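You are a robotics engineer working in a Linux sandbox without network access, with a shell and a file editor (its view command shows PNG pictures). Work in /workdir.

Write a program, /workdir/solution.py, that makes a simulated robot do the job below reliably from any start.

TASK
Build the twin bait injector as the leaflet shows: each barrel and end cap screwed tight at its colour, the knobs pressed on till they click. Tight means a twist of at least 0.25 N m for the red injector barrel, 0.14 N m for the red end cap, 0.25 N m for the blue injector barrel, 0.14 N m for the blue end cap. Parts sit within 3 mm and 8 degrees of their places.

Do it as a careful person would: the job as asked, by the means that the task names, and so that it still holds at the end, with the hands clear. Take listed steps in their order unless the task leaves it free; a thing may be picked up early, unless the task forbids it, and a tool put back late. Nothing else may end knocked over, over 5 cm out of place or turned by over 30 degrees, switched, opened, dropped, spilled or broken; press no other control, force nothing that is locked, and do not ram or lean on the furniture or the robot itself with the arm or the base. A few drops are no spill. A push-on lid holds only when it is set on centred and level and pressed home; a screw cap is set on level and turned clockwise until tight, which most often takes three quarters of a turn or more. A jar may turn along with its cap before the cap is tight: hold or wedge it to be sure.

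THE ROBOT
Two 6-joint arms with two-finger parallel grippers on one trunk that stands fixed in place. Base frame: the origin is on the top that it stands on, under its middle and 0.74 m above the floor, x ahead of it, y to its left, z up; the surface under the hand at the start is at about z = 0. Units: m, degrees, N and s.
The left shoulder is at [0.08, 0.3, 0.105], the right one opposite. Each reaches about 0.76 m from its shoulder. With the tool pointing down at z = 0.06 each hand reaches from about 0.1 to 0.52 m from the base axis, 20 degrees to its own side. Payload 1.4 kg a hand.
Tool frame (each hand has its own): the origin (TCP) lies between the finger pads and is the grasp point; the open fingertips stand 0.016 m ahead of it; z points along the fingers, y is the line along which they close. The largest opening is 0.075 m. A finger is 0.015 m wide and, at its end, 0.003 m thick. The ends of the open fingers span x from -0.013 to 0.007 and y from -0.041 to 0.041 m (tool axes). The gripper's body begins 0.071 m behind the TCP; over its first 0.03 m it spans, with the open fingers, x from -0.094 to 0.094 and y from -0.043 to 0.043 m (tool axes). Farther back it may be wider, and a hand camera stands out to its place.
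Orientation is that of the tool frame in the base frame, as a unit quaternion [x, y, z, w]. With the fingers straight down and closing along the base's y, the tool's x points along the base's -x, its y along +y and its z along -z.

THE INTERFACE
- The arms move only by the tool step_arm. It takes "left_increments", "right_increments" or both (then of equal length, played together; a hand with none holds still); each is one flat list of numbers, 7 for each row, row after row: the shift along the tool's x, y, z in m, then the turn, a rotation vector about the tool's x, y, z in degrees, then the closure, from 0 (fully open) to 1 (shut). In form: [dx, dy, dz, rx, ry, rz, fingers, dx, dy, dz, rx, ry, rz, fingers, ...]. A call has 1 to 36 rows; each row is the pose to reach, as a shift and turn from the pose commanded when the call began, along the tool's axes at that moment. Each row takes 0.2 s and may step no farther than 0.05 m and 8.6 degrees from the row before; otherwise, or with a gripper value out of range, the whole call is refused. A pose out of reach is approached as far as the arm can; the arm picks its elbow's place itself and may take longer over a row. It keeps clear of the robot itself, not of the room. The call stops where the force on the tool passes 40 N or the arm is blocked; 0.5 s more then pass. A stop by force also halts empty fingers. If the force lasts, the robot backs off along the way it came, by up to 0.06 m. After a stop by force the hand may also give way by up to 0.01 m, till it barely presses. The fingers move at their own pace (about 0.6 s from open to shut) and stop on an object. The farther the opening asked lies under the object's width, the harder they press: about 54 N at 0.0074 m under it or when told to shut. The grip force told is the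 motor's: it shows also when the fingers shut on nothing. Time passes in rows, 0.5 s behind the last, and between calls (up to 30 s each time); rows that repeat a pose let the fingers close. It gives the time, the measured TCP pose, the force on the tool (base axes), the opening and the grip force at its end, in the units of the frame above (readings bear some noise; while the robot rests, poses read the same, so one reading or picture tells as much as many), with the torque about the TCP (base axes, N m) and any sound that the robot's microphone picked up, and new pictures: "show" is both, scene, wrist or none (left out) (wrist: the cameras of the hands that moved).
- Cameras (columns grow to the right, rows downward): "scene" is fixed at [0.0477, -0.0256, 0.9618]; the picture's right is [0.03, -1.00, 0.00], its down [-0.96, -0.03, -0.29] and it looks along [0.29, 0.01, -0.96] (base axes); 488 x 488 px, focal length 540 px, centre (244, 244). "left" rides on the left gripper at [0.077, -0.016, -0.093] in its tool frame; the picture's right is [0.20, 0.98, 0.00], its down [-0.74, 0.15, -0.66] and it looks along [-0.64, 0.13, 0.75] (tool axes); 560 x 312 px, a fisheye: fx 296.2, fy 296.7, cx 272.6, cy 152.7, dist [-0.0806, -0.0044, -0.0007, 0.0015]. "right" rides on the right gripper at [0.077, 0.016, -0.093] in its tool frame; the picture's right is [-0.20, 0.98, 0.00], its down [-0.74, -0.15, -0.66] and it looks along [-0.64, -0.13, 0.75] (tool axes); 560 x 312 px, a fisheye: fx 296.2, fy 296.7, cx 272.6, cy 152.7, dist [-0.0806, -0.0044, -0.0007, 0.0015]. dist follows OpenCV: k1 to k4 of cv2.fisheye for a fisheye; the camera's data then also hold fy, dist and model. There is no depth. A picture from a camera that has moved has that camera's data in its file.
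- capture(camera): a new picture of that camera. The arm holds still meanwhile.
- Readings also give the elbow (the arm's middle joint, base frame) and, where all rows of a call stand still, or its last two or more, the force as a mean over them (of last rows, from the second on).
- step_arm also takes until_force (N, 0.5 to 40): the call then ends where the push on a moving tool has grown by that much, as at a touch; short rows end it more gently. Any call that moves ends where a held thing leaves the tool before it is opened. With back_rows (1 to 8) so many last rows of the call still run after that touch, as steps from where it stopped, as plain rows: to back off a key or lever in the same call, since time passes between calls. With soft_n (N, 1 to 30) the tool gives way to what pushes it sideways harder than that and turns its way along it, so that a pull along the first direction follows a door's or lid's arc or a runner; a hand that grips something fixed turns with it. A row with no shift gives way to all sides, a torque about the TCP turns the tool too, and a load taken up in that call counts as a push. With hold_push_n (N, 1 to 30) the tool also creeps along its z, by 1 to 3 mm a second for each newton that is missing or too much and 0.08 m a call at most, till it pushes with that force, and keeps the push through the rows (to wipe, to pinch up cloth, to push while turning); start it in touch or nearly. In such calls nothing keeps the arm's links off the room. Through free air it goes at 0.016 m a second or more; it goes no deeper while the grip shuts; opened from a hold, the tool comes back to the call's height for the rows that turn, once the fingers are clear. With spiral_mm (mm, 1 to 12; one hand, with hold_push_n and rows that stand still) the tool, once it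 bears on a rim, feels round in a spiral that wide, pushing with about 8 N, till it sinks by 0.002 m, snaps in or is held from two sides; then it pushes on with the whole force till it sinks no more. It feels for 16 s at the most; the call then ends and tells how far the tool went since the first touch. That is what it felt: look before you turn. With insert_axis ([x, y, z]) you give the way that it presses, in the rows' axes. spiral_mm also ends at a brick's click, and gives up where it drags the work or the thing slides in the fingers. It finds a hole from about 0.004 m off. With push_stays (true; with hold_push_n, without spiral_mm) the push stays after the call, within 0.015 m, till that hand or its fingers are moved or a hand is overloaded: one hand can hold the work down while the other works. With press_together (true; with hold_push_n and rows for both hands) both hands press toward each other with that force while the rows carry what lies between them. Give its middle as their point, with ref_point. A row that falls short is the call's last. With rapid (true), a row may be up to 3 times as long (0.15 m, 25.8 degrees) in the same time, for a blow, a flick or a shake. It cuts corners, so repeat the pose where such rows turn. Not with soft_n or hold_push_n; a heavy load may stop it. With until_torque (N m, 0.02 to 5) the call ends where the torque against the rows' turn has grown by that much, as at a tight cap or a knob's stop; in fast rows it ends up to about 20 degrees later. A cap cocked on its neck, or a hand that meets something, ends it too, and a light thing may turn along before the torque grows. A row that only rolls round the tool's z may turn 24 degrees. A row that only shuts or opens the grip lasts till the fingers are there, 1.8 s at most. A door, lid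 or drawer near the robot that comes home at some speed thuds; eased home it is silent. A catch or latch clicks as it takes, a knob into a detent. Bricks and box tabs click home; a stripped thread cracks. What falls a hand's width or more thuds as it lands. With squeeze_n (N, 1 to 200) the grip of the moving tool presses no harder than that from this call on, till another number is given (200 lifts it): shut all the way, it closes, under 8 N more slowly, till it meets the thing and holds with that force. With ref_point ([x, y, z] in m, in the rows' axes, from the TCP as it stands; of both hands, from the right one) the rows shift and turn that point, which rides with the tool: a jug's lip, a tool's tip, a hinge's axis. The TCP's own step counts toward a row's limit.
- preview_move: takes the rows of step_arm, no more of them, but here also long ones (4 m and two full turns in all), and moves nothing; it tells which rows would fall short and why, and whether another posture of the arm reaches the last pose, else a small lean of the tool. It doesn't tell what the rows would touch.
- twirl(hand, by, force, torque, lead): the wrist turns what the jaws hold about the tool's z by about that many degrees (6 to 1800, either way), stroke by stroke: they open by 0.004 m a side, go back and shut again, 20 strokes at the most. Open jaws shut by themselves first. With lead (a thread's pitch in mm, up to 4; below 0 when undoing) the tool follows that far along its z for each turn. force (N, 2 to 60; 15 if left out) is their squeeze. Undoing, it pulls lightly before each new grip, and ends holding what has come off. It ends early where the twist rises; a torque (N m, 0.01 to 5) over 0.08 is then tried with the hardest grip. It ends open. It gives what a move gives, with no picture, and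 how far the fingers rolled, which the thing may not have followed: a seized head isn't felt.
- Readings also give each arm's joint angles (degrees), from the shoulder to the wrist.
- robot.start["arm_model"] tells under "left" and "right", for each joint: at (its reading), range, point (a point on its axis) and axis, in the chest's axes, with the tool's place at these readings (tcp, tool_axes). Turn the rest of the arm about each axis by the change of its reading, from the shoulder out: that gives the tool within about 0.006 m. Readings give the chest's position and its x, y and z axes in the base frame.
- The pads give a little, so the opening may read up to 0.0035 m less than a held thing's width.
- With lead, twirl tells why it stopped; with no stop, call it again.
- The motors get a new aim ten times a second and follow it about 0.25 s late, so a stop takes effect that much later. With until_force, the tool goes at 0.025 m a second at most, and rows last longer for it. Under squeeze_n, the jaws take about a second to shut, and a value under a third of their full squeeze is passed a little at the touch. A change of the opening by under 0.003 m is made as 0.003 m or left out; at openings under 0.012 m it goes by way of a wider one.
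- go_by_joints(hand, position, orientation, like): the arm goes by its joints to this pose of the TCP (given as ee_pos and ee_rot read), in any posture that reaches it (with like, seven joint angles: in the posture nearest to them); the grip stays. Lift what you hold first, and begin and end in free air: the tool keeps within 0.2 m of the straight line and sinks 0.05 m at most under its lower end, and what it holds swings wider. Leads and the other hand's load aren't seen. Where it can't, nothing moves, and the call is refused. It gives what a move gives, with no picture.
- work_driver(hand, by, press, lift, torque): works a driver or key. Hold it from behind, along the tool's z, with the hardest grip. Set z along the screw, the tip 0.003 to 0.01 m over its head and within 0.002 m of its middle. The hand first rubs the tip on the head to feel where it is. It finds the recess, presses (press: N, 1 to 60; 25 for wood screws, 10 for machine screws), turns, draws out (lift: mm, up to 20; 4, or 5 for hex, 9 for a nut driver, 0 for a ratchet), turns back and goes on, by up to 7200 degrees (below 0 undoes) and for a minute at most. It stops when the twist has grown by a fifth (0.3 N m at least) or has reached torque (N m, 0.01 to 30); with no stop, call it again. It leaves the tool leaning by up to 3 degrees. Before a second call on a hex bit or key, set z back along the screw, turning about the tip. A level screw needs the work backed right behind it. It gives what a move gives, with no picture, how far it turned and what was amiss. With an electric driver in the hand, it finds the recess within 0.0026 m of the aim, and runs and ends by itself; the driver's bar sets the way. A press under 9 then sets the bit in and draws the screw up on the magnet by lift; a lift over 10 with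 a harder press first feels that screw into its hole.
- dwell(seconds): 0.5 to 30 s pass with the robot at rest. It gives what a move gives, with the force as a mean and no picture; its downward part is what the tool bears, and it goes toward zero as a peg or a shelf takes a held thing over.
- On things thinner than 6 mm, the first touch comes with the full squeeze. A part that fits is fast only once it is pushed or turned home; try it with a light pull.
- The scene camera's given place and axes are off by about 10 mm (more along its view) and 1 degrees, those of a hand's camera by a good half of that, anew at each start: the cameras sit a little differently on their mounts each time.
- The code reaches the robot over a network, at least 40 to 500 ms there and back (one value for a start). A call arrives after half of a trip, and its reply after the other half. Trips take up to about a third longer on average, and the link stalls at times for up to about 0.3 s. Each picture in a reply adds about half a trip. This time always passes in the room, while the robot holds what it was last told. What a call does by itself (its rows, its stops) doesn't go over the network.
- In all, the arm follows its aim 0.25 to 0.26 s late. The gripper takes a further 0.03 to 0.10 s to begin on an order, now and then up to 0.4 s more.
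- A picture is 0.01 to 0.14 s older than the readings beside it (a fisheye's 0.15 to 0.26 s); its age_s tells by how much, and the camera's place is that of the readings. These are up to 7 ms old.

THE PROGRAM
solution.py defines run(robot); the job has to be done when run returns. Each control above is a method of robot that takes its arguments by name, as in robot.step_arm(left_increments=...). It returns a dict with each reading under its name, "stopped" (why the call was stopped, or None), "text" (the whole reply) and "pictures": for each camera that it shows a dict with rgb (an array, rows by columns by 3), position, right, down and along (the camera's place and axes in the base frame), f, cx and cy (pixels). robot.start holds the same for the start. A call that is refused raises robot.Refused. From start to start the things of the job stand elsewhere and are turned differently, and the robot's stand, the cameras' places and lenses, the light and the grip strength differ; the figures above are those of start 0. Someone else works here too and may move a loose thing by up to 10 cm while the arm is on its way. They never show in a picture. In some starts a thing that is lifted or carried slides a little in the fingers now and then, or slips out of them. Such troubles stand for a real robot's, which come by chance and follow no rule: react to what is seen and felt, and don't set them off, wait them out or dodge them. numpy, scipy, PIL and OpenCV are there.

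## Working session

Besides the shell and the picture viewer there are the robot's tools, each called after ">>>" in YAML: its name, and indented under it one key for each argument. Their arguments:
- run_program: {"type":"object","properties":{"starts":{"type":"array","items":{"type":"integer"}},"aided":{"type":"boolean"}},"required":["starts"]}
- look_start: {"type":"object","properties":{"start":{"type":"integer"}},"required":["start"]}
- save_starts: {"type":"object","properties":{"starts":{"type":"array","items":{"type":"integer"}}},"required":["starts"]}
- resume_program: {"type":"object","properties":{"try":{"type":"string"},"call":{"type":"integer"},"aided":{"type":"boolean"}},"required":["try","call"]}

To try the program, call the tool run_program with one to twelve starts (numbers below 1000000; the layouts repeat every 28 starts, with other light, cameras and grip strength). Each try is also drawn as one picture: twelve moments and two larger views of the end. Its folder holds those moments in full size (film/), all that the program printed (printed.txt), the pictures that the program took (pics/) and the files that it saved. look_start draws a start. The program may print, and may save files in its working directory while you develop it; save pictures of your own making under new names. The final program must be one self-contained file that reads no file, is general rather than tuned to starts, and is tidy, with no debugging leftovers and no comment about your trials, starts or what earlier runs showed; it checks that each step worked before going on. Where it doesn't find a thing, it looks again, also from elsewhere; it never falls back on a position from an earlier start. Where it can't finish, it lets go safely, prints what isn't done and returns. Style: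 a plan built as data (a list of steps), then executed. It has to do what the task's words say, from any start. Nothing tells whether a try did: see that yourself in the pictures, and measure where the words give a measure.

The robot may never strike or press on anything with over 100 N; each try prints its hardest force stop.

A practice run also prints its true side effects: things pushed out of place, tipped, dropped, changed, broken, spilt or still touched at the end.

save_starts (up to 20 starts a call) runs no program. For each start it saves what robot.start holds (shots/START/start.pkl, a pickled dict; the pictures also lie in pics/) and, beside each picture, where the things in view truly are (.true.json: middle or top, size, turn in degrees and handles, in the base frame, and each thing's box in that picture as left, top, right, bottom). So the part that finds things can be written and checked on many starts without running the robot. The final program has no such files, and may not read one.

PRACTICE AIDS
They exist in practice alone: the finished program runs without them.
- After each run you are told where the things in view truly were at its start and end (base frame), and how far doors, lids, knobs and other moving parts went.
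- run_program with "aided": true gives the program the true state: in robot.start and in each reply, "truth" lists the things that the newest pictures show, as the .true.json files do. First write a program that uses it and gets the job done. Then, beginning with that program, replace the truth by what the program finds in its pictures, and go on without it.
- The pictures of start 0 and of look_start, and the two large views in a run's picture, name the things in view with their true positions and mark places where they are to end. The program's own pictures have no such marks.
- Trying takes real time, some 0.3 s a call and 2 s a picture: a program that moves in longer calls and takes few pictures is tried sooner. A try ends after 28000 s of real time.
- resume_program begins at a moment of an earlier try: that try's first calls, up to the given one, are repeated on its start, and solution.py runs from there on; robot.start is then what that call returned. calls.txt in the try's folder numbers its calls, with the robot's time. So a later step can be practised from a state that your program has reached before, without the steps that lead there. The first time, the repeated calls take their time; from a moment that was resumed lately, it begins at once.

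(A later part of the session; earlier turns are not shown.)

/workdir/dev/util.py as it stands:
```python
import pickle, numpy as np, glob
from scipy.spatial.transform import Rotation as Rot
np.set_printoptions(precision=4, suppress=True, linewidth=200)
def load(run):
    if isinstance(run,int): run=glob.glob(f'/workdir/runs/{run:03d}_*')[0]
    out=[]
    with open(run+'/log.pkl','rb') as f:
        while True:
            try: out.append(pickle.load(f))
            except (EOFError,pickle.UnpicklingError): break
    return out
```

View /workdir/v/a.png

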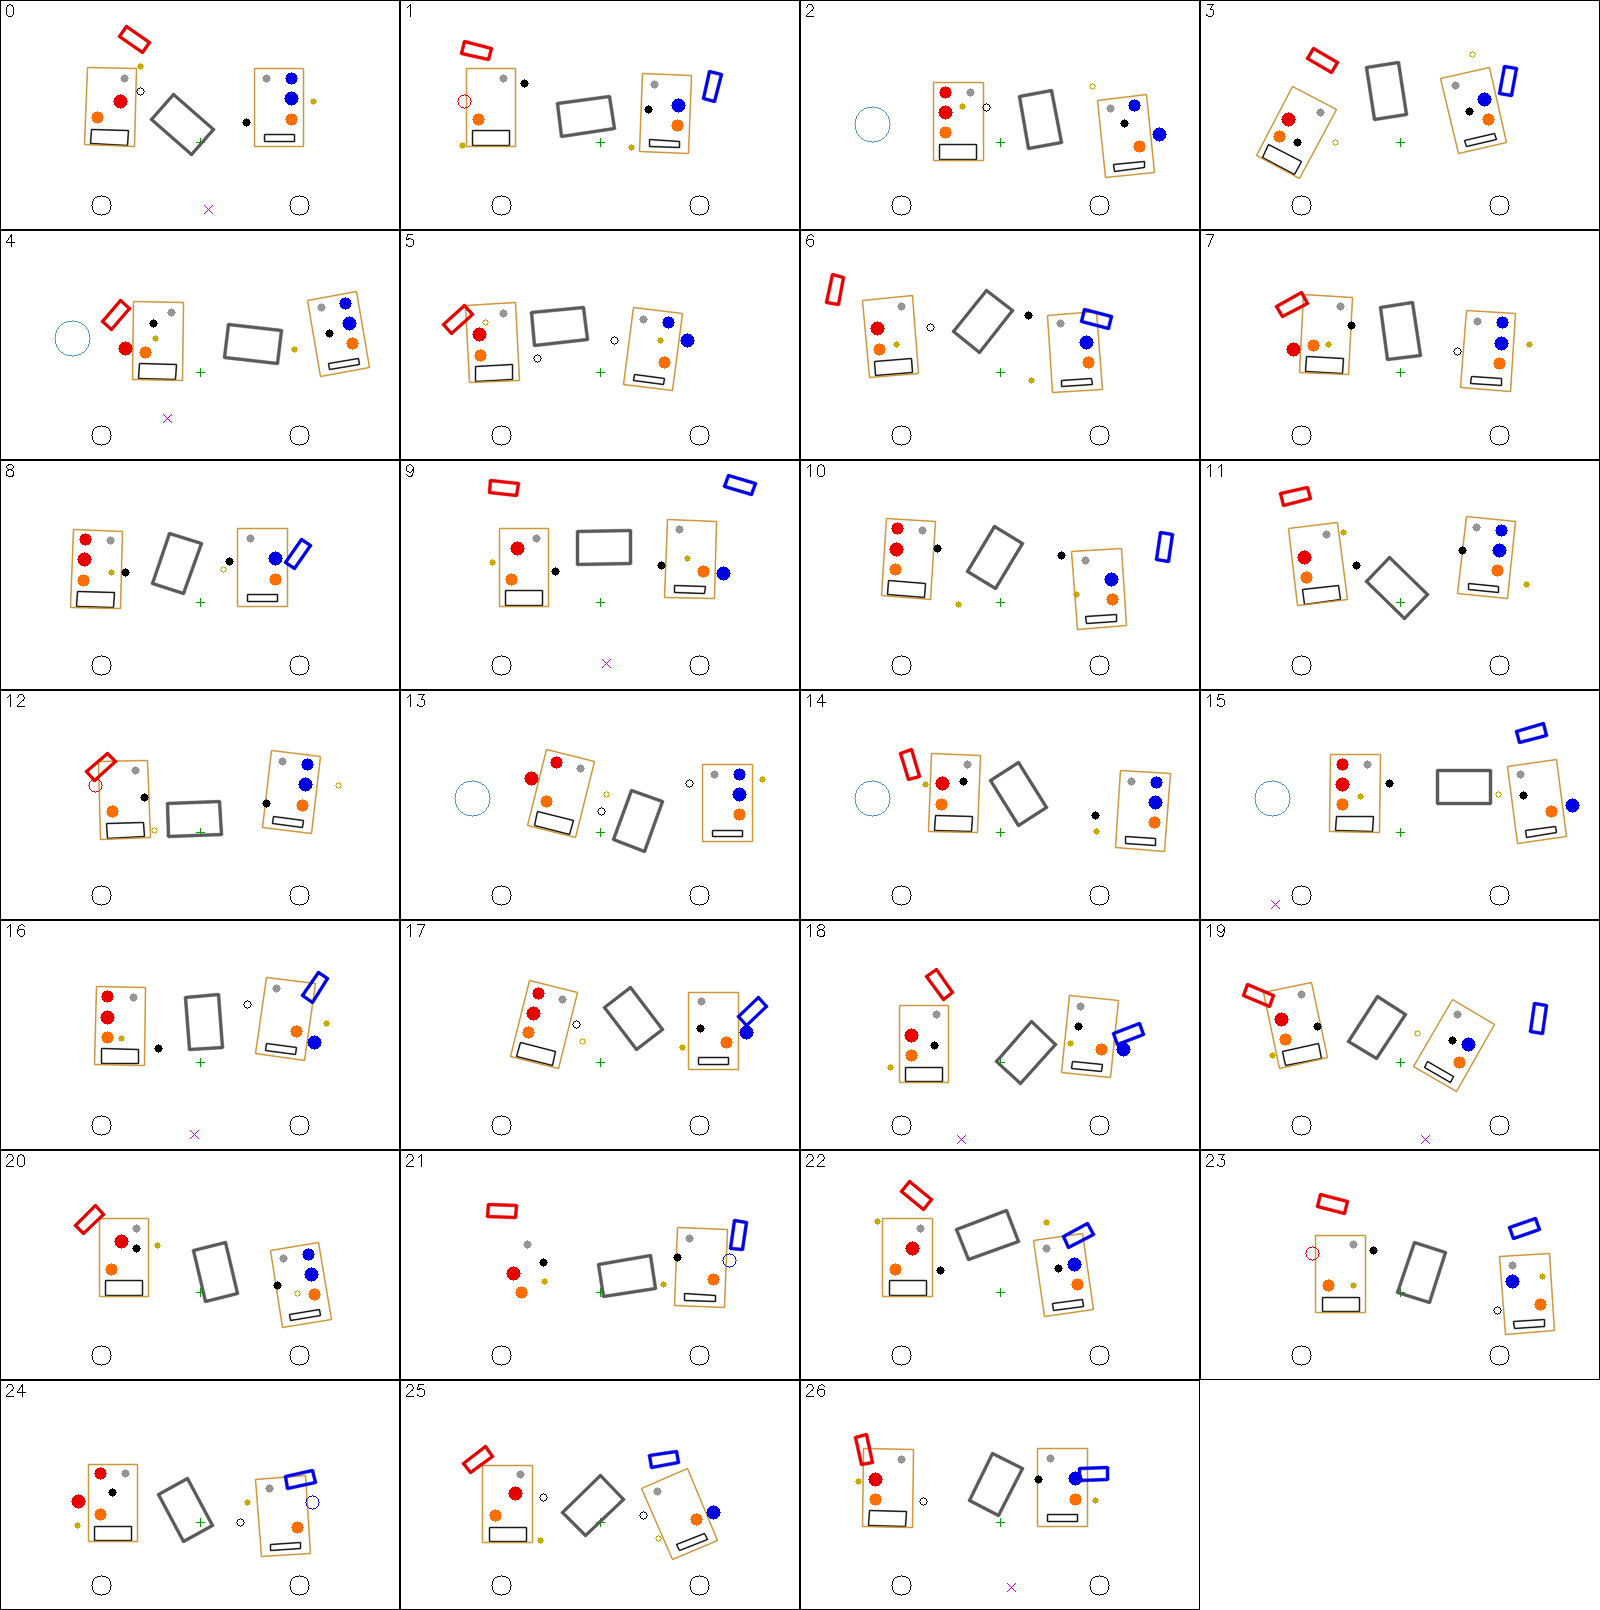

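```bash
cd /workdir && mkdir -p src && cat > src/a_geo.py <<'E'
"""Builds the twin bait injector with two arms, guided by the two hand cameras.

Lengths are in millimetres, angles in degrees, poses are 4 x 4 matrices.
"""
import cv2
import numpy as np
from scipy.spatial import ConvexHull
from scipy.spatial.transform import Rotation


class Failure(Exception):
    """A try at a step did not work."""


# ---------------------------------------------------------------- poses

UP = np.array([0.0, 0.0, 1.0])


def shift(x=0.0, y=0.0, z=0.0):
    x, y, z = np.broadcast_arrays(x, y, z)
    pose = np.tile(np.eye(4), x.shape + (1, 1))
    pose[..., 0, 3], pose[..., 1, 3], pose[..., 2, 3] = x, y, z
    return pose


def turn(axis, angle):
    angle = np.radians(angle)
    pose = np.tile(np.eye(4), np.shape(angle) + (1, 1))
    i, j = (axis + 1) % 3, (axis + 2) % 3
    pose[..., i, i] = pose[..., j, j] = np.cos(angle)
    pose[..., j, i], pose[..., i, j] = np.sin(angle), -np.sin(angle)
    return pose


def rx(angle):
    return turn(0, angle)


def ry(angle):
    return turn(1, angle)


def rz(angle):
    return turn(2, angle)


def frame(axes, origin):
    pose = np.eye(4)
    pose[:3, :3], pose[:3, 3] = axes, origin
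    return pose


def twist(vector):
    """The pose with this shift and rotation vector."""
    vector = np.asarray(vector, float)
    flat = vector.reshape(-1, 6)
    pose = shift(*flat[:, :3].T)
    pose[:, :3, :3] = Rotation.from_rotvec(np.radians(flat[:, 3:])).as_matrix()
    return pose.reshape(vector.shape[:-1] + (4, 4))


def untwist(pose):
    flat = pose.reshape(-1, 4, 4)
    spin = np.degrees(Rotation.from_matrix(flat[:, :3, :3]).as_rotvec())
    return np.hstack([flat[:, :3, 3], spin]).reshape(pose.shape[:-2] + (6,))


def inv(pose):
    return np.linalg.inv(pose)


def apply(pose, points):
    points = np.asarray(points, float)
    if points.ndim == 1:
        return pose[..., :3, :3] @ points + pose[..., :3, 3]
    return points @ np.swapaxes(pose[..., :3, :3], -1, -2) + pose[..., None, :3, 3]


def norm(vector):
    return np.linalg.norm(vector, axis=-1)


def unit(vector):
    return vector / (norm(vector)[..., None] + 1e-12)


def angle_between(a, b):
    return np.degrees(np.arccos(np.clip(np.sum(unit(a) * unit(b), -1), -1, 1)))


def heading(vector):
    return np.degrees(np.arctan2(vector[..., 1], vector[..., 0]))


def wrap(angle):
    return (angle + 180) % 360 - 180


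# ---------------------------------------------------------------- arm geometry

SIDES = {"left": 1, "right": -1}
DOWN = ry(180)
LOWER = np.array([-140, -88, 2, -88, -88, -118.0])
UPPER = np.array([140, 118, 175, 88, 88, 118.0])
JOINT_AXES = (2, 1, 1, 1, 0, 2)
FLANGE_TO_TOOL = shift(-44, 0, -166.3) @ DOWN


def chain(side, q):
    """The frames of the six joints and of the tool."""
    q = np.moveaxis(np.asarray(q, float), -1, 0)
    steps = [shift(60, 300 * side, 105) @ rz(q[0]), shift(x=20) @ ry(q[1]), shift(z=264) @ ry(q[2] - 90),
             shift(245, 0, 60) @ ry(q[3] - 90), shift(z=-74) @ rx(q[4]), rz(q[5]), FLANGE_TO_TOOL]
    frames = steps[:1]
    for step in steps[1:]:
        frames.append(frames[-1] @ step)
    return frames


def forward(side, q):
    return chain(side, q)[-1]


def inverse(side, tool):
    """Joint angles for a tool pose; NaN where the arm is too short."""
    flange = tool @ inv(FLANGE_TO_TOOL)
    wrist = flange[..., :3, 3] - [60, 300 * side, 105]
    swing = heading(wrist)
    local = rz(-swing) @ flange
    pitch = np.arctan2(local[..., 0, 2], local[..., 2, 2])
    lean = -np.arcsin(np.clip(local[..., 1, 2], -1, 1))
    roll = np.arctan2(local[..., 1, 0], local[..., 1, 1])
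    out = norm(wrist[..., :2]) - 20 + 74 * np.sin(pitch)
    up = wrist[..., 2] + 74 * np.cos(pitch)
    upper, fore = 264.0, np.hypot(245, 60)
    cosine = (out ** 2 + up ** 2 - upper ** 2 - fore ** 2) / (2 * upper * fore)
    bend = np.arccos(np.where(np.abs(cosine) < 1, cosine, np.nan))
    shoulder = np.arctan2(out, up) - np.arctan2(fore * np.sin(bend), upper + fore * np.cos(bend))
    elbow = bend + np.arctan2(60, 245)
    angles = np.degrees([shoulder, elbow, pitch + np.pi - shoulder - elbow, lean, roll])
    return np.stack([swing, *angles], -1)


def joint_room(q):
    """How far the joints are from their nearest limit."""
    return np.nan_to_num(np.minimum(q - LOWER, UPPER - q), nan=-90).min(-1)


def joint_torques(side, q, point, force, torque=(0, 0, 0)):
    """What a load at a point amounts to at each joint, in N m."""
    frames = chain(side, q)
    return np.stack([np.sum((np.cross(point - f[..., :3, 3], force) / 1000 + torque) * f[..., :3, axis], -1)
                     for f, axis in zip(frames, JOINT_AXES)], -1)


def weight_torques(side, q):
    """Roughly what the arm's own weight puts on each joint, in N m."""
    frames = chain(side, q)
    masses = [(1, (0, 0, 132), 1.3), (2, (122, 0, 30), 1.0), (3, (0, 0, -74), 0.45), (5, (0, 0, -60), 0.9)]
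    return sum(joint_torques(side, q, apply(frames[link], place), -9.8 * mass * UP) * (np.arange(6) <= link)
               for link, place, mass in masses)
E
cat > dev/stiff.py <<'E'
import sys; sys.path.insert(0,'/workdir/dev')
from util import load,glob
exec(open('/workdir/src/a_geo.py').read())
for run in sorted(glob.glob('/workdir/runs/00[567]_*')):
    L=load(run); D={'left':[],'right':[]}; last=None
    for n,kw,o in L:
        if n=='step_arm': last=o
        if n=='note' and kw['tag']=='qc' and last is not None:
            h,qc=o; s=SIDES[h]; T=frame(Rotation.from_quat(last[h+'_ee_rot']).as_matrix(),np.array(last[h+'_ee_pos'])*1000); q=inverse(s,T)
            D[h].append((qc-q,joint_torques(s,q,T[:3,3],np.array(last[h+'_force']),np.array(last[h+'_ft_torque'])),weight_torques(s,q)))
    for h in D:
        if len(D[h])<5: continue
        e,t,w=map(np.array,zip(*D[h])); out=[]
        for j in range(6):
            A=np.c_[np.radians(e[:,j]),w[:,j]]; x=np.linalg.lstsq(A,-t[:,j],rcond=None)[0]; out.append('%.1f(%.2f; %.2f)'%(x[0],x[1],np.std(A@x+t[:,j])))
        print(run[-11:],h,len(e),*out)
L=load(7)
for n,kw,o in L:
    if n=='capture': print([ (t['centre'],t['tilt']) for t in o['truth'] if 'block' in t['name']])
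E
python3 dev/stiff.py; cat dev/e2.py; sed -n 1,60p runs/005_start24/printed.txt
```

```text
005_start24 left 65 0.8(0.00; 0.22) 5.9(0.01; 0.45) 37.9(-0.02; 0.47) 9.1(0.01; 0.48) 5.7(1.36; 0.09) 0.4(0.00; 0.04)
006_start11 left 53 17.2(0.00; 0.24) -1.6(0.01; 0.48) 49.0(-0.01; 0.42) -8.7(-0.14; 0.47) -1.7(-0.16; 0.13) 0.9(0.00; 0.09)
006_start11 right 51 17.0(0.00; 0.31) -8.1(0.00; 0.56) 47.3(-0.00; 0.54) -16.9(-0.03; 0.56) -1.1(-0.14; 0.11) 2.0(0.00; 0.11)
006_start16 left 56 19.2(0.00; 0.30) -17.0(0.02; 0.54) 41.5(-0.00; 0.51) -17.4(0.02; 0.45) -1.7(-0.06; 0.12) 1.3(-0.00; 0.11)
006_start16 right 52 15.7(0.00; 0.32) -10.6(0.01; 0.63) 55.0(-0.01; 0.54) -23.2(0.01; 0.50) -1.9(0.04; 0.14) 2.8(-0.00; 0.12)
006_start24 left 57 23.2(0.00; 0.24) 3.4(0.01; 0.44) 38.5(0.02; 0.43) -10.1(-0.23; 0.44) -1.4(-0.02; 0.12) 1.9(0.00; 0.09)
006_start24 right 52 18.1(0.00; 0.26) -29.7(0.01; 0.52) 53.4(0.01; 0.59) -24.7(-0.07; 0.55) -1.2(-0.16; 0.12) 2.3(-0.00; 0.11)
/007_start0 left 9 32.9(0.00; 0.26) 103.4(-0.10; 1.42) 66.6(0.05; 0.64) -9.2(0.46; 0.33) -5.0(22.38; 0.15) 7.5(-0.00; 0.07)
[([0.305, 0.053, 0.024], 0)]
[([0.305, 0.053, 0.024], 0)]
[([0.305, 0.052, 0.024], 0)]
[([0.302, 0.053, 0.029], 3)]
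[([0.272, -0.008, 0.03], 5)]
[([0.271, -0.009, 0.024], 0)]
[([0.271, -0.009, 0.024], 0)]
def run(robot):
    robot = _Log(robot); e = Ex(robot)
    for h in SIDE:
        print(e.q(h), qread(h, e.last))
        e.goq(h, np.array([0, 10, 70, 75, 0, 0.]))
    h = 'left'
    q0 = np.array([-20, 15, 72, 75, 0, 0.])
    e.sync(h, q0); print(e.last['text'])
    print('sync', e.q(h) - q0)
    for k in range(3):
        e.last = robot.dwell(seconds=2); print('dwell', e.q(h) - q0)
    for sgn in (1, -1, 1):
        for k in range(12):
            e.goq(h, e.qc[h] + sgn * 0.25)
            print(sgn, np.round(e.qc[h] - q0, 2), np.round(e.q(h) - e.qc[h], 2), e.last[h + '_force'], e.last[h + '_ft_torque'], e.last['time'])
    for k in range(4):
        e.last = robot.dwell(seconds=5); print('dwell', np.round(e.q(h) - e.qc[h], 2))
    rng = np.random.default_rng(0)
    for k in range(24):
        d = rng.uniform(-1, 1, 6) * (8 if k < 10 else 2)
        old = e.qc[h]
        e.goq(h, q0 + d)
        print(np.round(e.qc[h] - old, 2), np.round(e.q(h) - e.qc[h], 2), e.last[h + '_force'])
    # the gripper seen from the other hand
    e.go('right', [0.3, -0.1, 0.25], rx(75) @ DOWN)
    for q6 in (0, -45, -90, 45):
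        e.go('left', [0.3, 0.1, 0.17], rz(q6 - 40) @ ry(-5) @ DOWN)
        e.cap('right'); e.cap('scene')
[-0.5281 24.8919 76.0889 79.2406 -0.6901  0.756 ] [-0.5 24.8 76.2 79.2 -0.7  0.8]
[ 0.5679 25.4658 73.5225 81.6889  0.8109 -0.9068] [ 0.6 25.4 73.7 81.6  0.8 -0.9]
time: 4.5
left_ee_pos: [0.3994, 0.1756, 0.1969]
left_ee_rot: [0.171, 0.972, -0.031, 0.159]
left_force: [-0.2, -1.0, 1.1]
left_ft_torque: [0.08, 0.02, 0.0]
left_gripper_width: 0.0749
left_grasp_force: 0.0
left_joint angles: [19.9, 14.5, 0.0, 71.3, 75.5, 89.6, 0.0]
left_elbow: [0.1408, 0.271, 0.3612]
right_ee_pos: [0.417, -0.2954, 0.2235]
right_ee_rot: [0.002, 0.98, 0.008, 0.201]
right_force: [1.4, 1.1, -0.1]
right_ft_torque: [0.06, 0.03, -0.01]
right_gripper_width: 0.0749
right_grasp_force: 0.1
right_joint angles: [0.3, 11.0, 0.0, 70.1, 75.8, 89.3, 0.6]
right_elbow: [0.1298, -0.2999, 0.3638]
chest position: [0.0, 0.0, 0.105]
chest axes: [[1.0, 0.0, 0.0], [0.0, 1.0, 0.0], [0.0, 0.0, 1.0]]
sync [ 0.0321 -0.3994 -0.8958  0.6553 -0.3332  0.0672]
dwell [-0.0118 -0.476  -0.6997  0.5194 -0.4487  0.0157]
dwell [-0.046  -0.4796 -0.5792  0.4219 -0.3264  0.0298]
dwell [-0.0516 -0.5261 -0.4483  0.3376 -0.3246  0.0351]
1 [0.25 0.25 0.25 0.25 0.25 0.25] [-0.22 -0.69 -0.78  0.19 -0.6  -0.18] [-0.4, -0.7, 1.5] [0.0, 0.02, -0.03] 13.8
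1 [0.5 0.5 0.5 0.5 0.5 0.5] [-0.34 -0.96 -0.61 -0.08 -0.71 -0.45] [-0.1, -0.5, 1.7] [-0.04, 0.02, -0.04] 14.8
1 [0.75 0.75 0.75 0.75 0.75 0.75] [-0.42 -0.71 -0.89 -0.25 -0.57 -0.45] [0.2, -0.8, 2.2] [-0.02, 0.01, -0.03] 15.7
1 [1. 1. 1. 1. 1. 1.] [-0.43 -0.93 -0.87 -0.53 -0.52 -0.51] [-0.6, 0.0, 2.0] [-0.05, -0.03, -0.02] 16.7
1 [1.25 1.25 1.25 1.25 1.25 1.25] [-0.23 -0.78 -1.05 -0.74 -0.67 -0.62] [-0.3, 0.3, 1.6] [-0.03, -0.03, -0.08] 17.7
1 [1.5 1.5 1.5 1.5 1.5 1.5] [-0.46 -0.98 -0.89 -0.78 -0.4  -0.48] [-0.3, 0.1, 0.7] [0.0, -0.02, -0.07] 18.8
1 [1.75 1.75 1.75 1.75 1.75 1.75] [-0.27 -0.91 -1.02 -0.66 -0.7  -0.44] [0.2, -1.1, 1.9] [-0.03, -0.02, -0.07] 19.8
1 [2. 2. 2. 2. 2. 2.] [-0.12 -0.87 -0.81 -0.57 -0.82 -0.6 ] [-0.9, -0.3, 1.3] [-0.04, 0.01, -0.04] 21.0
1 [2.25 2.25 2.25 2.25 2.25 2.25] [-0.25 -0.98 -0.76 -0.75 -0.79 -0.53] [0.2, -1.4, 1.6] [-0.01, -0.08, -0.04] 22.0
1 [2.5 2.5 2.5 2.5 2.5 2.5] [-0.24 -1.07 -0.65 -0.9  -0.79 -0.47] [-0.9, -0.1, 0.7] [-0.05, -0.04, -0.04] 22.9
1 [2.75 2.75 2.75 2.75 2.75 2.75] [-0.27 -1.04 -0.74 -0.84 -0.83 -0.59] [-0.2, -0.2, 1.6] [-0.05, -0.03, -0.03] 24.0
1 [3. 3. 3. 3. 3. 3.] [-0.29 -0.88 -0.77 -0.72 -0.66 -0.49] [0.3, 0.0, 0.6] [-0.05, -0.05, -0.06] 24.9
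-1 [2.75 2.75 2.75 2.75 2.75 2.75] [-0.11 -0.68 -0.42 -0.5  -0.41 -0.28] [-0.7, 0.6, 0.2] [-0.03, -0.06, -0.01] 25.9
-1 [2.5 2.5 2.5 2.5 2.5 2.5] [ 0.04 -0.47 -0.2  -0.21 -0.26 -0.04] [-2.5, 0.7, -1.4] [-0.04, -0.03, -0.02] 26.8
-1 [2.25 2.25 2.25 2.25 2.25 2.25] [ 0.14 -0.18 -0.02  0.07  0.01  0.23] [-0.6, 0.5, -0.2] [-0.02, 0.05, 0.02] 27.8
-1 [2. 2. 2. 2. 2. 2.] [ 0.34 -0.07  0.39  0.16  0.16  0.42] [-0.4, 0.8, -0.5] [0.04, 0.01, 0.03] 28.7
-1 [1.75 1.75 1.75 1.75 1.75 1.75] [0.39 0.27 0.52 0.45 0.43 0.64] [-2.5, 1.5, -3.0] [0.01, 0.04, 0.03] 29.7
-1 [1.5 1.5 1.5 1.5 1.5 1.5] [0.43 0.43 0.66 0.65 0.59 0.51] [0.2, 0.4, -1.6] [0.03, -0.01, 0.05] 30.6
-1 [1.25 1.25 1.25 1.25 1.25 1.25] [0.33 0.81 0.68 0.99 0.75 0.66] [-1.4, 1.0, -1.8] [0.04, 0.01, 0.03] 31.6
-1 [1. 1. 1. 1. 1. 1.] [0.27 0.89 0.71 1.12 0.86 0.63] [-0.2, 0.7, -1.7] [0.02, 0.05, 0.05] 32.5
-1 [0.75 0.75 0.75 0.75 0.75 0.75] [0.31 1.16 0.7  1.08 0.72 0.54] [-0.7, -0.8, -1.3] [0.05, 0.02, 0.04] 33.5
-1 [0.5 0.5 0.5 0.5 0.5 0.5] [0.33 1.32 0.77 0.96 0.64 0.7 ] [0.3, -0.1, -0.4] [0.04, 0.03, 0.06] 34.6
-1 [0.25 0.25 0.25 0.25 0.25 0.25] [0.3  1.46 0.84 1.12 0.73 0.77] [0.0, 0.5, -1.6] [0.08, 0.01, 0.04] 35.5
-1 [-0. -0.  0. -0.  0.  0.] [0.28 1.26 1.03 0.9  0.81 0.8 ] [0.8, 0.8, -1.4] [0.07, 0.02, 0.04] 36.5
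1 [0.25 0.25 0.25 0.25 0.25 0.25] [0.14 0.99 0.75 0.57 0.46 0.57] [0.6, 0.2, -1.7] [0.06, 0.07, 0.01] 37.5
1 [0.5 0.5 0.5 0.5 0.5 0.5] [-0.14  0.77  0.45  0.35  0.33  0.34] [0.4, 0.5, -1.3] [-0.02, 0.01, 0.0] 38.4
1 [0.75 0.75 0.75 0.75 0.75 0.75] [-0.22  0.5   0.3   0.04  0.05  0.05] [1.7, -0.3, 1.1] [0.03, 0.04, 0.05] 39.4
1 [1. 1. 1. 1. 1. 1.] [-0.38  0.23  0.11 -0.25 -0.21 -0.18] [0.4, -0.8, -0.4] [-0.03, -0.03, -0.01] 40.3
1 [1.25 1.25 1.25 1.25 1.25 1.25] [-0.26  0.02 -0.2  -0.49 -0.52 -0.55] [-1.1, 0.2, -1.8] [-0.03, -0.02, -0.07] 41.3
1 [1.5 1.5 1.5 1.5 1.5 1.5] [-0.46 -0.11 -0.6  -0.56 -0.53 -0.52] [0.0, -0.3, 0.3] [-0.03, -0.02, -0.08] 42.3
1 [1.75 1.75 1.75 1.75 1.75 1.75] [-0.26 -0.38 -0.77 -0.84 -0.7  -0.54] [1.2, -0.4, 1.3] [-0.05, -0.02, -0.07] 43.2
1 [2. 2. 2. 2. 2. 2.] [-0.36 -0.51 -0.83 -0.66 -0.71 -0.48] [0.2, 0.0, 1.5] [-0.01, -0.03, -0.04] 44.4
1 [2.25 2.25 2.25 2.25 2.25 2.25] [-0.41 -0.87 -0.82 -0.53 -0.58 -0.5 ] [-1.7, -0.5, 0.3] [-0.05, -0.05, -0.03] 45.4
1 [2.5 2.5 2.5 2.5 2.5 2.5] [-0.22 -0.71 -1.13 -0.54 -0.73 -0.6 ] [-0.4, -0.9, 1.8] [-0.06, -0.03, -0.09] 46.3
1 [2.75 2.75 2.75 2.75 2.75 2.75] [-0.45 -0.89 -1.15 -0.54 -0.57 -0.44] [-0.5, -1.2, 0.8] [-0.02, -0.04, -0.03] 47.2
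```

```bash
cd /workdir && cat > dev/noise.py <<'E'
import sys; sys.path.insert(0,'/workdir/dev')
from util import load,glob
exec(open('/workdir/src/a_geo.py').read())
for run in sorted(glob.glob('/workdir/runs/006_*'))[:2]:
    L=load(run); D={'left':[],'right':[]}; last=None
    for n,kw,o in L:
        if n=='step_arm': last=o
        if n=='capture':
            h=kw['camera']; c=o['pictures'][h]; s=SIDES[h]
            T=frame(Rotation.from_quat(last[h+'_ee_rot']).as_matrix(),np.array(last[h+'_ee_pos'])*1000)
            C=frame(np.array([c['right'],c['down'],c['along']]).T,np.array(c['position'])*1000)
            a=last[h+'_joint angles']
            D[h].append((T,C,np.array([-s*a[0],a[1],a[3],a[4],s*(a[5]-90),s*a[6]]),np.array(last[h+'_elbow'])*1000))
    print(c['position'],c['right'],c.keys())
    for h in D:
        s=SIDES[h]; T,C,a,el=map(np.array,zip(*D[h])); M=inv(T)@C; M0=twist(np.mean(untwist(inv(M[0])@M),0)); M0=M[0]@M0
        print(h,M0[:3].round(4).tolist())
        Tc=C@inv(M0); qc=inverse(s,Tc); q=inverse(s,T)
        print(' tool',untwist(inv(Tc)@T).std(0).round(3),'q ik',(q-qc).std(0).round(3),'q read',(a-qc).mean(0).round(3),(a-qc).std(0).round(3),'elbow',(el-chain(s,qc)[2][:,:3,3]).mean(0).round(2),(el-chain(s,qc)[2][:,:3,3]).std(0).round(2))
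E
python3 dev/noise.py
```

```text
[ 0.294  -0.3691  0.2618] [0.477  0.8716 0.1128] dict_keys(['position', 'right', 'down', 'along', 'f', 'cx', 'cy', 'fy', 'dist', 'model', 'age_s', 'rgb'])
left [[0.2033, -0.7385, -0.6429, 77.3731], [0.9791, 0.1536, 0.1333, -16.2133], [0.0004, -0.6565, 0.7543, -93.8981]]
 tool [0.252 0.367 0.182 0.068 0.066 0.085] q ik [0.056 0.063 0.099 0.095 0.083 0.1  ] q read [ 0.03  -0.04   0.066 -0.021  0.018 -0.003] [0.048 0.04  0.059 0.051 0.052 0.091] elbow [-0.09 -0.03  0.07] [0.3  0.41 0.27]
right [[-0.2033, -0.7386, -0.6428, 77.65], [0.9791, -0.1532, -0.1337, 16.087], [0.0002, -0.6566, 0.7543, -94.0207]]
 tool [0.332 0.43  0.205 0.07  0.079 0.079] q ik [0.039 0.088 0.134 0.116 0.074 0.102] q read [-0.031  0.036 -0.032 -0.034  0.013  0.016] [0.051 0.085 0.11  0.093 0.054 0.098] elbow [ 0.08 -0.05  0.04] [0.42 0.36 0.25]
[ 0.2955 -0.3661  0.2636] [0.4915 0.8611 0.1303] dict_keys(['position', 'right', 'down', 'along', 'f', 'cx', 'cy', 'fy', 'dist', 'model', 'age_s', 'rgb'])
left [[0.2025, -0.7385, -0.6431, 77.4068], [0.9793, 0.1524, 0.1335, -16.0706], [-0.0006, -0.6568, 0.7541, -93.9514]]
 tool [0.325 0.299 0.263 0.074 0.108 0.06 ] q ik [0.032 0.073 0.127 0.123 0.075 0.08 ] q read [-0.006 -0.036  0.073 -0.02  -0.069  0.007] [0.04  0.036 0.074 0.077 0.054 0.058] elbow [-0.13  0.05  0.11] [0.33 0.32 0.28]
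right [[-0.203, -0.7382, -0.6432, 77.4332], [0.9792, -0.153, -0.1334, 15.9126], [0.0, -0.6569, 0.754, -93.8527]]
 tool [0.579 0.531 0.372 0.123 0.088 0.07 ] q ik [0.051 0.103 0.151 0.132 0.086 0.074] q read [ 0.066 -0.026  0.065  0.064 -0.049 -0.074] [0.047 0.099 0.131 0.109 0.073 0.061] elbow [-0.17  0.14  0.06] [0.39 0.25 0.23]
```

```bash
cd /workdir && cat > dev/e5.py <<'E'
np.set_printoptions(precision=2, suppress=True, linewidth=200)
FRICTION = np.array([0.3, 0.85, 0.8, 0.7, 0.62, 0.52])
class A:
    def __init__(s, robot, name):
        s.r, s.name, s.side = robot, name, SIDES[name]; s.read(robot.start); s.aim = s.q.copy(); s.bias = np.zeros(6); s.log = []
    def read(s, o):
        n = s.name; a = o[n + '_joint angles']; k = s.side
        q = np.array([-k * a[0], a[1], a[3], a[4], k * (a[5] - 90), k * a[6]])
        T = frame(Rotation.from_quat(o[n + '_ee_rot']).as_matrix(), np.array(o[n + '_ee_pos']) * 1000)
        F = chain(k, q + np.vstack([np.zeros(6), np.eye(6) * .01]))
        r = np.hstack([untwist(inv(T) @ F[-1]) / [.12, .12, .12, .06, .06, .06], (F[2][:, :3, 3] - np.array(o[n + '_elbow']) * 1000) / .15])
        J = (r[1:] - r[0]) / .01
        s.q = q - np.linalg.solve(J @ J.T + np.eye(6) / .05 ** 2, J @ r[0]); s.t = o['time']
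    def play(s, aims):
        v = untwist(inv(forward(s.side, s.aim)) @ forward(s.side, np.array(aims))); v[:, :3] /= 1000
        q0, t0, a0 = s.q, s.t, s.aim
        s.read(s.r.step_arm(**{s.name + '_increments': np.c_[v, np.zeros(len(v))].ravel().tolist()})); s.aim = np.array(aims[-1])
        s.log.append((q0, t0, a0, np.array(aims), s.q, s.t))
    def sync(s, q):
        T = forward(s.side, q)
        s.read(s.r.go_by_joints(hand=s.name, position=(T[:3, 3] / 1000).tolist(), orientation=Rotation.from_matrix(T[:3, :3]).as_quat().tolist())); s.aim = np.array(q, float)
    def go(s, q, n=6):
        s.play([s.aim + (q - s.aim) * (k + 1) / n for k in range(n)] + [q])
def run(robot):
    import pickle
    rng = np.random.default_rng(1); out = {}
    for name in SIDES:
        a = A(robot, name); k = a.side
        a.go(np.array([0, 10, 70, 75, 0, 0.]), 8); a.sync(np.array([-20 * k, 10, 80, 70, 0, 0.]))
        q0 = np.array([-30 * k, 15, 80, 72, 10 * k, 40 * k]); a.go(q0, 12)
        for f in (0, .3, .6, .8, -.3, -.6, -.8, 0):
            a.play([a.q + f * FRICTION] * 2)
            for i in range(2): a.play([a.aim] * 10)
            print(name, f, (a.aim - a.log[-1][0]), (a.q - a.log[-2][0]) / (a.t - a.log[-2][1]) * 10)
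        for i in range(30):
            d = rng.choice([-1, 1], 6) * rng.choice([.1, .2, .3, .5, 1, 2, 4]) * rng.uniform(.5, 1.5, 6)
            goal = a.q + d - .1 * (a.q - q0) * (np.abs(d).max() > 1)
            aim = goal + np.sign(goal - a.q) * FRICTION
            a.play([aim] * 2 + [goal] if np.abs(d).max() < 1 else [a.q + (goal - a.q) * (j + 1) / 4 + np.sign(goal - a.q) * FRICTION for j in range(4)] + [aim, goal])
            print(name, goal - a.log[-1][0], a.q - goal)
        out[name] = a.log
        a.go(np.array([0, 10, 70, 75, 0, 0.]), 12)
    pickle.dump(out, open('fr.pkl', 'wb'))
E
cat src/a_geo.py dev/e5.py > solution.py
```

```text
(no output)
```

>>> run_program:
  starts: [24,5]

```text
start 24: the program ran to its end; ended at 226 s after 116 calls; force stops 0; side effects: none; picture: runs/008_start24/film.png
truly, at the start (base frame, m): blending block middle [0.288, 0.044, 0.024], turned -152.0 degrees; nozzle insert middle [0.24, 0.371, 0.01], turned -84.0 degrees; seal ring middle [0.274, 0.301, 0.023], turned -90.0 degrees; plunger rod middle [0.397, 0.225, 0.067], turned -90.0 degrees; barrel brace middle [0.217, 0.264, 0.024], turned -90.0 degrees; nozzle insert middle [0.31, -0.145, 0.01], turned 46.0 degrees; seal ring middle [0.236, -0.294, 0.023], turned -86.0 degrees; plunger rod middle [0.354, -0.21, 0.067], turned -86.0 degrees; link bar middle [0.177, -0.259, 0.024], turned -86.0 degrees; red injector barrel middle [0.397, 0.301, 0.055], turned -90.0 degrees; red end cap middle [0.313, 0.367, 0.008], turned 126.0 degrees; push knob middle [0.342, 0.266, 0.023], turned 98.0 degrees; blue injector barrel middle [0.38, -0.304, 0.031], turned -167.0 degrees; blue end cap middle [0.312, -0.34, 0.015], turned -160.0 degrees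; push knob middle [0.249, -0.124, 0.012], turned 174.0 degrees; injector parts board middle [0.309, 0.263, 0.012], turned -90.0 degrees
truly, at the end (base frame, m): blending block middle [0.288, 0.044, 0.024], turned -152.0 degrees; nozzle insert middle [0.24, 0.371, 0.01], turned -84.0 degrees; seal ring middle [0.274, 0.301, 0.023], turned -90.0 degrees; plunger rod middle [0.397, 0.225, 0.067], turned -90.0 degrees; barrel brace middle [0.217, 0.264, 0.024], turned -90.0 degrees; nozzle insert middle [0.31, -0.145, 0.01], turned 46.0 degrees; seal ring middle [0.236, -0.294, 0.023], turned -86.0 degrees; plunger rod middle [0.354, -0.21, 0.067], turned -86.0 degrees; link bar middle [0.177, -0.259, 0.024], turned -86.0 degrees; red injector barrel middle [0.397, 0.301, 0.055], turned -90.0 degrees; red end cap middle [0.313, 0.367, 0.008], turned 126.0 degrees; push knob middle [0.342, 0.266, 0.023], turned 98.0 degrees; blue injector barrel middle [0.38, -0.304, 0.031], turned -167.0 degrees; blue end cap middle [0.312, -0.34, 0.015], turned -160.0 degrees; push knob middle [0.249, -0.124, 0.012], turned 174.0 degrees; injector parts board middle [0.309, 0.263, 0.012], turned -90.0 degrees
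 -0.01  0.01] [-0.01  0.03 -0.09  0.04 -0.    0.01]
right [ 0.12  0.07  0.05  0.06 -0.15  0.11] [-0.07 -0.07 -0.03 -0.02  0.16  0.01]
right [ 1.19  1.38  1.64 -2.09 -2.21  1.91] [-0.2   0.09 -0.27  0.27  0.29 -0.26]
right [-0.27 -0.11  0.18  0.21 -0.22  0.15] [ 0.05  0.03 -0.11 -0.17  0.2  -0.1 ]
right [-1.1   0.48 -0.61  0.9   0.74 -1.74] [ 0.08 -0.31  0.52 -0.21 -0.04  0.49]
right [-0.05 -0.06 -0.06 -0.08 -0.11 -0.13] [0.05 0.03 0.04 0.08 0.04 0.14]
right [ 2.58 -1.36 -2.66 -2.54 -1.32 -2.38] [-0.04  0.56 -0.19  0.38  0.29  0.27]
right [-0.29 -0.31  0.21 -0.38 -0.23 -0.42] [ 0.15  0.35 -0.21  0.3   0.2   0.17]
right [ 0.2  -0.18  0.22  0.2  -0.11 -0.27] [-0.08  0.16 -0.19  0.01  0.14  0.15]
right [ 0.23 -0.13 -0.19  0.19 -0.23  0.18] [-0.08  0.13  0.12 -0.02  0.15 -0.09]
right [ 0.31 -0.28  0.19  0.44 -0.36 -0.4 ] [-0.18  0.27 -0.16  0.23  0.27  0.21]
right [ 0.07 -0.1  -0.09  0.11  0.08  0.06] [-0.13  0.09  0.1  -0.11  0.03  0.02]
right [ 0.45 -0.27 -0.24 -0.39  0.29  0.23] [-0.16  0.3   0.16  0.18 -0.25 -0.23]
right [ 1.35 -2.45 -1.19  1.91  2.23  1.92] [-0.04  0.39  0.27 -0.16 -0.35 -0.32]
right [ 0.22 -0.11 -0.12  0.14  0.3   0.25] [-0.17  0.1   0.19 -0.17 -0.13 -0.23]
right [-0.46  0.6   0.4  -0.51 -0.38  0.45] [ 0.07 -0.49  0.77 -0.15  0.28 -0.06]
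right [-0.18  0.19  0.26  0.23 -0.21 -0.27] [ 0.01 -0.18  0.33 -0.15  0.2   0.17]
right [-0.53 -0.54 -0.32 -0.61 -0.53 -0.46] [0.04 0.29 0.33 0.32 0.41 0.34]
right [-0.13  0.28  0.13  0.25  0.16  0.17] [-0.01 -0.09 -0.09  0.09  0.08  0.06]
right [-2.67  1.96 -1.43  3.07  1.47 -2.51] [ 0.18 -0.17  0.59 -0.22 -0.3   0.3 ]
right [-1.2   1.3   1.   -1.27  1.12  1.53] [ 0.33 -0.39  0.15  0.03 -0.34 -0.22]
right [ 0.29  0.42 -0.28  0.23  0.16 -0.24] [-0.07 -0.41  0.24 -0.23 -0.03  0.17]
right [-0.16  0.21  0.17 -0.28 -0.14  0.21] [ 0.03 -0.23  0.13  0.01  0.02 -0.18]
right [ 5.27  4.61 -3.6   2.11  2.41  5.01] [-0.25 -0.41  0.76 -0.24 -0.08 -0.29]
right [-0.25 -0.17 -0.12  0.17 -0.17  0.24] [ 0.15  0.15 -0.06  0.38  0.08 -0.25]
right [-5.32 -4.14  4.33  3.65 -5.97  2.09] [ 0.13  0.18  0.29 -0.1   0.42 -0.25]
right [ 0.55 -0.5  -0.46 -0.59  0.41 -0.55] [-0.19  0.38  0.41 -0.06 -0.1   0.42]
right [-1.37  1.39 -0.61 -1.85  1.48 -2.03] [ 0.16 -0.16  0.34  0.04 -0.12  0.41]
right [ 2.36 -2.8   1.96 -1.79  1.09  2.35] [-0.31  0.43 -0.02  0.06 -0.06 -0.27]
right [ 0.23  0.17  0.14 -0.14 -0.11  0.11] [-0.19 -0.14  0.3  -0.08  0.03 -0.09]
right [-2.03  1.26 -2.33 -2.23 -2.18 -2.09] [ 0.13  0.06 -0.01  0.29  0.27  0.31]

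start 5: the program ran to its end; ended at 215 s after 116 calls; force stops 0; side effects: none; picture: runs/008_start5/film.png
truly, at the start (base frame, m): blending block middle [0.39, 0.124, 0.024], turned -84.0 degrees; nozzle insert middle [0.401, 0.348, 0.021], turned 122.0 degrees; seal ring middle [0.303, 0.361, 0.023], turned -87.0 degrees; plunger rod middle [0.429, 0.291, 0.067], turned -87.0 degrees; barrel brace middle [0.248, 0.321, 0.024], turned -87.0 degrees; nozzle insert middle [0.348, -0.183, 0.022], turned 177.0 degrees; seal ring middle [0.281, -0.194, 0.023], turned -97.0 degrees; plunger rod middle [0.412, -0.133, 0.067], turned -97.0 degrees; link bar middle [0.229, -0.149, 0.024], turned -97.0 degrees; red injector barrel middle [0.411, 0.43, 0.023], turned 42.0 degrees; red end cap middle [0.364, 0.364, 0.02], turned -87.0 degrees; push knob middle [0.293, 0.19, 0.012], turned 122.0 degrees; blue injector barrel middle [0.403, -0.208, 0.055], turned -97.0 degrees; blue end cap middle [0.347, -0.264, 0.008], turned -11.0 degrees; push knob middle [0.347, -0.044, 0.011], turned -76.0 degrees; injector parts board middle [0.34, 0.325, 0.012], turned -87.0 degrees
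truly, at the end (base frame, m): blending block middle [0.39, 0.124, 0.024], turned -84.0 degrees; nozzle insert middle [0.401, 0.348, 0.021], turned 122.0 degrees; seal ring middle [0.303, 0.361, 0.023], turned -87.0 degrees; plunger rod middle [0.429, 0.291, 0.067], turned -87.0 degrees; barrel brace middle [0.248, 0.321, 0.024], turned -87.0 degrees; nozzle insert middle [0.348, -0.183, 0.022], turned 177.0 degrees; seal ring middle [0.281, -0.194, 0.023], turned -97.0 degrees; plunger rod middle [0.412, -0.133, 0.067], turned -97.0 degrees; link bar middle [0.229, -0.149, 0.024], turned -97.0 degrees; red injector barrel middle [0.411, 0.43, 0.023], turned 42.0 degrees; red end cap middle [0.364, 0.364, 0.02], turned -87.0 degrees; push knob middle [0.293, 0.19, 0.012], turned 122.0 degrees; blue injector barrel middle [0.403, -0.208, 0.055], turned -97.0 degrees; blue end cap middle [0.347, -0.264, 0.008], turned -11.0 degrees; push knob middle [0.347, -0.044, 0.011], turned -76.0 degrees; injector parts board middle [0.34, 0.325, 0.012], turned -87.0 degrees
 -0.04] [ 0.02  0.03  0.03 -0.   -0.06 -0.01]
right [ 0.12  0.07  0.05  0.06 -0.15  0.11] [-0.02 -0.07  0.35 -0.04  0.11  0.05]
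right [ 1.17  1.39  1.56 -2.05 -2.19  1.92] [-0.18 -0.25 -0.37  0.38  0.37 -0.21]
right [-0.27 -0.11  0.18  0.21 -0.22  0.15] [ 0.    0.19  0.1  -0.09  0.22 -0.04]
right [-1.12  0.5  -0.69  0.91  0.75 -1.74] [ 0.1  -0.36  0.5  -0.1  -0.05  0.16]
right [-0.05 -0.06 -0.06 -0.08 -0.11 -0.13] [0.07 0.03 0.06 0.03 0.09 0.13]
right [ 2.56 -1.33 -2.73 -2.54 -1.31 -2.36] [-0.11  0.55  0.17  0.42  0.31  0.15]
right [-0.29 -0.31  0.21 -0.38 -0.23 -0.42] [ 0.08  0.32 -0.11  0.26  0.18  0.24]
right [ 0.2  -0.18  0.22  0.2  -0.11 -0.27] [ 0.    0.16 -0.07 -0.21  0.12 -0.05]
right [ 0.23 -0.13 -0.19  0.19 -0.23  0.18] [-0.05  0.18  0.09 -0.08  0.2  -0.09]
right [ 0.31 -0.28  0.19  0.44 -0.36 -0.4 ] [-0.09  0.12  0.65 -0.5   0.34  0.07]
right [ 0.07 -0.1  -0.09  0.11  0.08  0.06] [-0.12  0.2  -0.05  0.01 -0.04 -0.05]
right [ 0.45 -0.27 -0.24 -0.39  0.29  0.23] [-0.34  0.19  0.07  0.34 -0.19 -0.01]
right [ 1.34 -2.41 -1.37  1.98  2.22  1.97] [-0.16  0.28  0.26 -0.   -0.16 -0.18]
right [ 0.22 -0.11 -0.12  0.14  0.3   0.25] [-0.24  0.19  0.04 -0.09 -0.17  0.18]
right [-0.46  0.6   0.4  -0.51 -0.38  0.45] [-0.1  -0.44  0.2   0.18  0.26  0.07]
right [-0.18  0.19  0.26  0.23 -0.21 -0.27] [ 0.13 -0.18 -0.23 -0.02  0.21  0.08]
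right [-0.53 -0.54 -0.32 -0.61 -0.53 -0.46] [-0.03  0.43  0.23  0.3   0.43  0.31]
right [-0.13  0.28  0.13  0.25  0.16  0.17] [ 0.01 -0.23  0.02 -0.18 -0.15 -0.03]
right [-2.65  1.99 -1.46  3.1   1.47 -2.51] [ 0.28 -0.35  0.79 -0.4  -0.18  0.08]
right [-1.19  1.34  0.95 -1.23  1.11  1.55] [ 0.01 -0.52  0.36 -0.08 -0.21 -0.22]
right [ 0.29  0.42 -0.28  0.23  0.16 -0.24] [-0.09 -0.15  0.26 -0.03 -0.17  0.09]
right [-0.16  0.21  0.17 -0.28 -0.14  0.21] [-0.02 -0.2   0.25 -0.11  0.05 -0.02]
right [ 5.31  4.63 -3.68  2.15  2.4   5.02] [ 0.06 -0.18  0.39 -0.25 -0.28 -0.44]
right [-0.25 -0.17 -0.12  0.17 -0.17  0.24] [ 0.06  0.15  0.09 -0.03  0.01 -0.2 ]
right [-5.31 -4.15  4.28  3.73 -5.95  2.11] [ 0.08  0.93 -1.04  0.47  0.42 -0.36]
right [ 0.55 -0.5  -0.46 -0.59  0.41 -0.55] [-0.04  0.49  0.31  0.33 -0.17  0.28]
right [-1.37  1.3  -0.51 -1.87  1.5  -1.99] [ 0.21 -0.15  0.28  0.09 -0.35  0.17]
right [ 2.36 -2.88  2.06 -1.82  1.14  2.41] [-0.03  0.57 -0.33  0.2  -0.21 -0.17]
right [ 0.23  0.17  0.14 -0.14 -0.11  0.11] [-0.21 -0.09 -0.2   0.08  0.09 -0.02]
right [-2.06  1.17 -2.16 -2.29 -2.14 -2.05] [ 0.2  -0.39  0.54  0.12  0.18 -0.01]
```

```bash
cd /workdir; for r in runs/008_*; do grep -E '^(left|right) -?0' $r/printed.txt; done; head -12 runs/008_start5/calls.txt | cut -c1-150
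```

```text
left 0 [-0.11  0.09 -0.03  0.04  0.09 -0.18] [-0.03 -0.    0.    0.01 -0.01  0.01]
left 0.3 [0.1  0.18 0.28 0.17 0.11 0.17] [-0.07  0.07  0.03  0.    0.06  0.02]
left 0.6 [0.07 0.55 0.41 0.47 0.37 0.3 ] [-0.06  0.11  0.02  0.05  0.11  0.02]
left 0.8 [0.14 0.7  0.35 0.57 0.5  0.4 ] [ 0.07  0.05  0.13 -0.03 -0.02 -0.02]
left -0.3 [ 0.   -0.23 -0.17 -0.24 -0.09 -0.15] [ 0.02 -0.04 -0.08 -0.01  0.05 -0.02]
left -0.6 [-0.11 -0.49 -0.42 -0.41 -0.28 -0.29] [ 0.07 -0.1  -0.08 -0.06 -0.11 -0.01]
left -0.8 [-0.15 -0.56 -0.69 -0.51 -0.49 -0.41] [-0.03 -0.18  0.09 -0.02 -0.03  0.01]
left 0 [-0.04 -0.1   0.06 -0.06 -0.08 -0.03] [-0.02  0.   -0.   -0.01 -0.01  0.01]
right 0 [ 0.11  0.07 -0.03  0.04 -0.02  0.22] [ 0.01  0.02 -0.08  0.05  0.   -0.01]
right 0.3 [0.17 0.24 0.16 0.26 0.07 0.08] [-0.01  0.03  0.11 -0.06  0.05  0.08]
right 0.6 [0.09 0.51 0.44 0.35 0.38 0.36] [ 0.02  0.04  0.06  0.05 -0.01 -0.01]
right 0.8 [0.15 0.56 0.67 0.32 0.49 0.4 ] [ 0.03  0.03  0.1   0.08 -0.01 -0.01]
right -0.3 [-0.03 -0.24  0.01 -0.3  -0.1  -0.09] [-0.05  0.04 -0.19 -0.01  0.09  0.01]
right -0.6 [-0.07 -0.41 -0.45 -0.34 -0.35 -0.32] [ 0.01 -0.04 -0.05 -0.07 -0.09 -0.07]
right -0.8 [-0.16 -0.66 -0.54 -0.57 -0.5  -0.34] [-0.03 -0.01 -0.21 -0.01  0.01  0.02]
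right 0 [-0.01 -0.01 -0.02  0.01 -0.01  0.01] [-0.01  0.03 -0.09  0.04 -0.    0.01]
left 0 [ 0.    0.1  -0.08  0.05 -0.07 -0.16] [-0.03 -0.01  0.11 -0.06 -0.01  0.02]
left 0.3 [ 0.13  0.26 -0.11  0.24  0.18  0.13] [-0.03 -0.04  0.2  -0.03  0.06  0.01]
left 0.6 [0.04 0.39 0.43 0.31 0.4  0.32] [-0.01  0.01  0.19  0.03  0.04  0.12]
left 0.8 [0.16 0.64 0.09 0.57 0.47 0.43] [0.   0.01 0.16 0.02 0.04 0.11]
left -0.3 [ 0.01 -0.21 -0.22 -0.27 -0.09 -0.15] [ 0.    0.01 -0.11  0.07 -0.02  0.09]
left -0.6 [-0.03 -0.4  -0.54 -0.32 -0.4  -0.22] [-0.11 -0.03 -0.07 -0.02  0.07  0.04]
left -0.8 [-0.08 -0.66 -0.58 -0.56 -0.38 -0.39] [-0.1  -0.02 -0.18  0.01  0.01 -0.06]
left 0 [ 0.   -0.01 -0.04 -0.   -0.09 -0.05] [-0.03 -0.01  0.01  0.01  0.   -0.08]
right 0 [ 0.1   0.01  0.   -0.02 -0.05  0.17] [0. 0. 0. 0. 0. 0.]
right 0.3 [-0.02  0.25  0.21  0.2   0.19  0.11] [ 0.03 -0.01  0.13 -0.07 -0.    0.07]
right 0.6 [0.13 0.45 0.48 0.32 0.33 0.35] [ 0.07  0.    0.19  0.    0.08 -0.04]
right 0.8 [0.13 0.63 0.63 0.56 0.52 0.46] [ 0.07  0.06  0.06 -0.04  0.06  0.05]
right -0.3 [ 0.04 -0.18 -0.25 -0.15 -0.18 -0.11] [-0.1  -0.02 -0.05 -0.03  0.1  -0.06]
right -0.6 [-0.14 -0.46 -0.5  -0.34 -0.29 -0.28] [ 0.05 -0.05 -0.05 -0.06 -0.15 -0.02]
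right -0.8 [-0.2  -0.67 -0.55 -0.57 -0.5  -0.39] [ 0.01 -0.03 -0.17  0.02 -0.09  0.  ]
right 0 [-0.   -0.01 -0.02 -0.01 -0.08 -0.04] [ 0.02  0.03  0.03 -0.   -0.06 -0.01]
1 2.4 s step_arm
2 3.5 s go_by_joints
3 6.8 s step_arm
4 7.8 s step_arm
5 10.5 s step_arm
6 13.2 s step_arm
7 14.2 s step_arm
8 16.9 s step_arm
9 19.6 s step_arm
10 20.7 s step_arm
11 23.3 s step_arm
12 26.0 s step_arm
```

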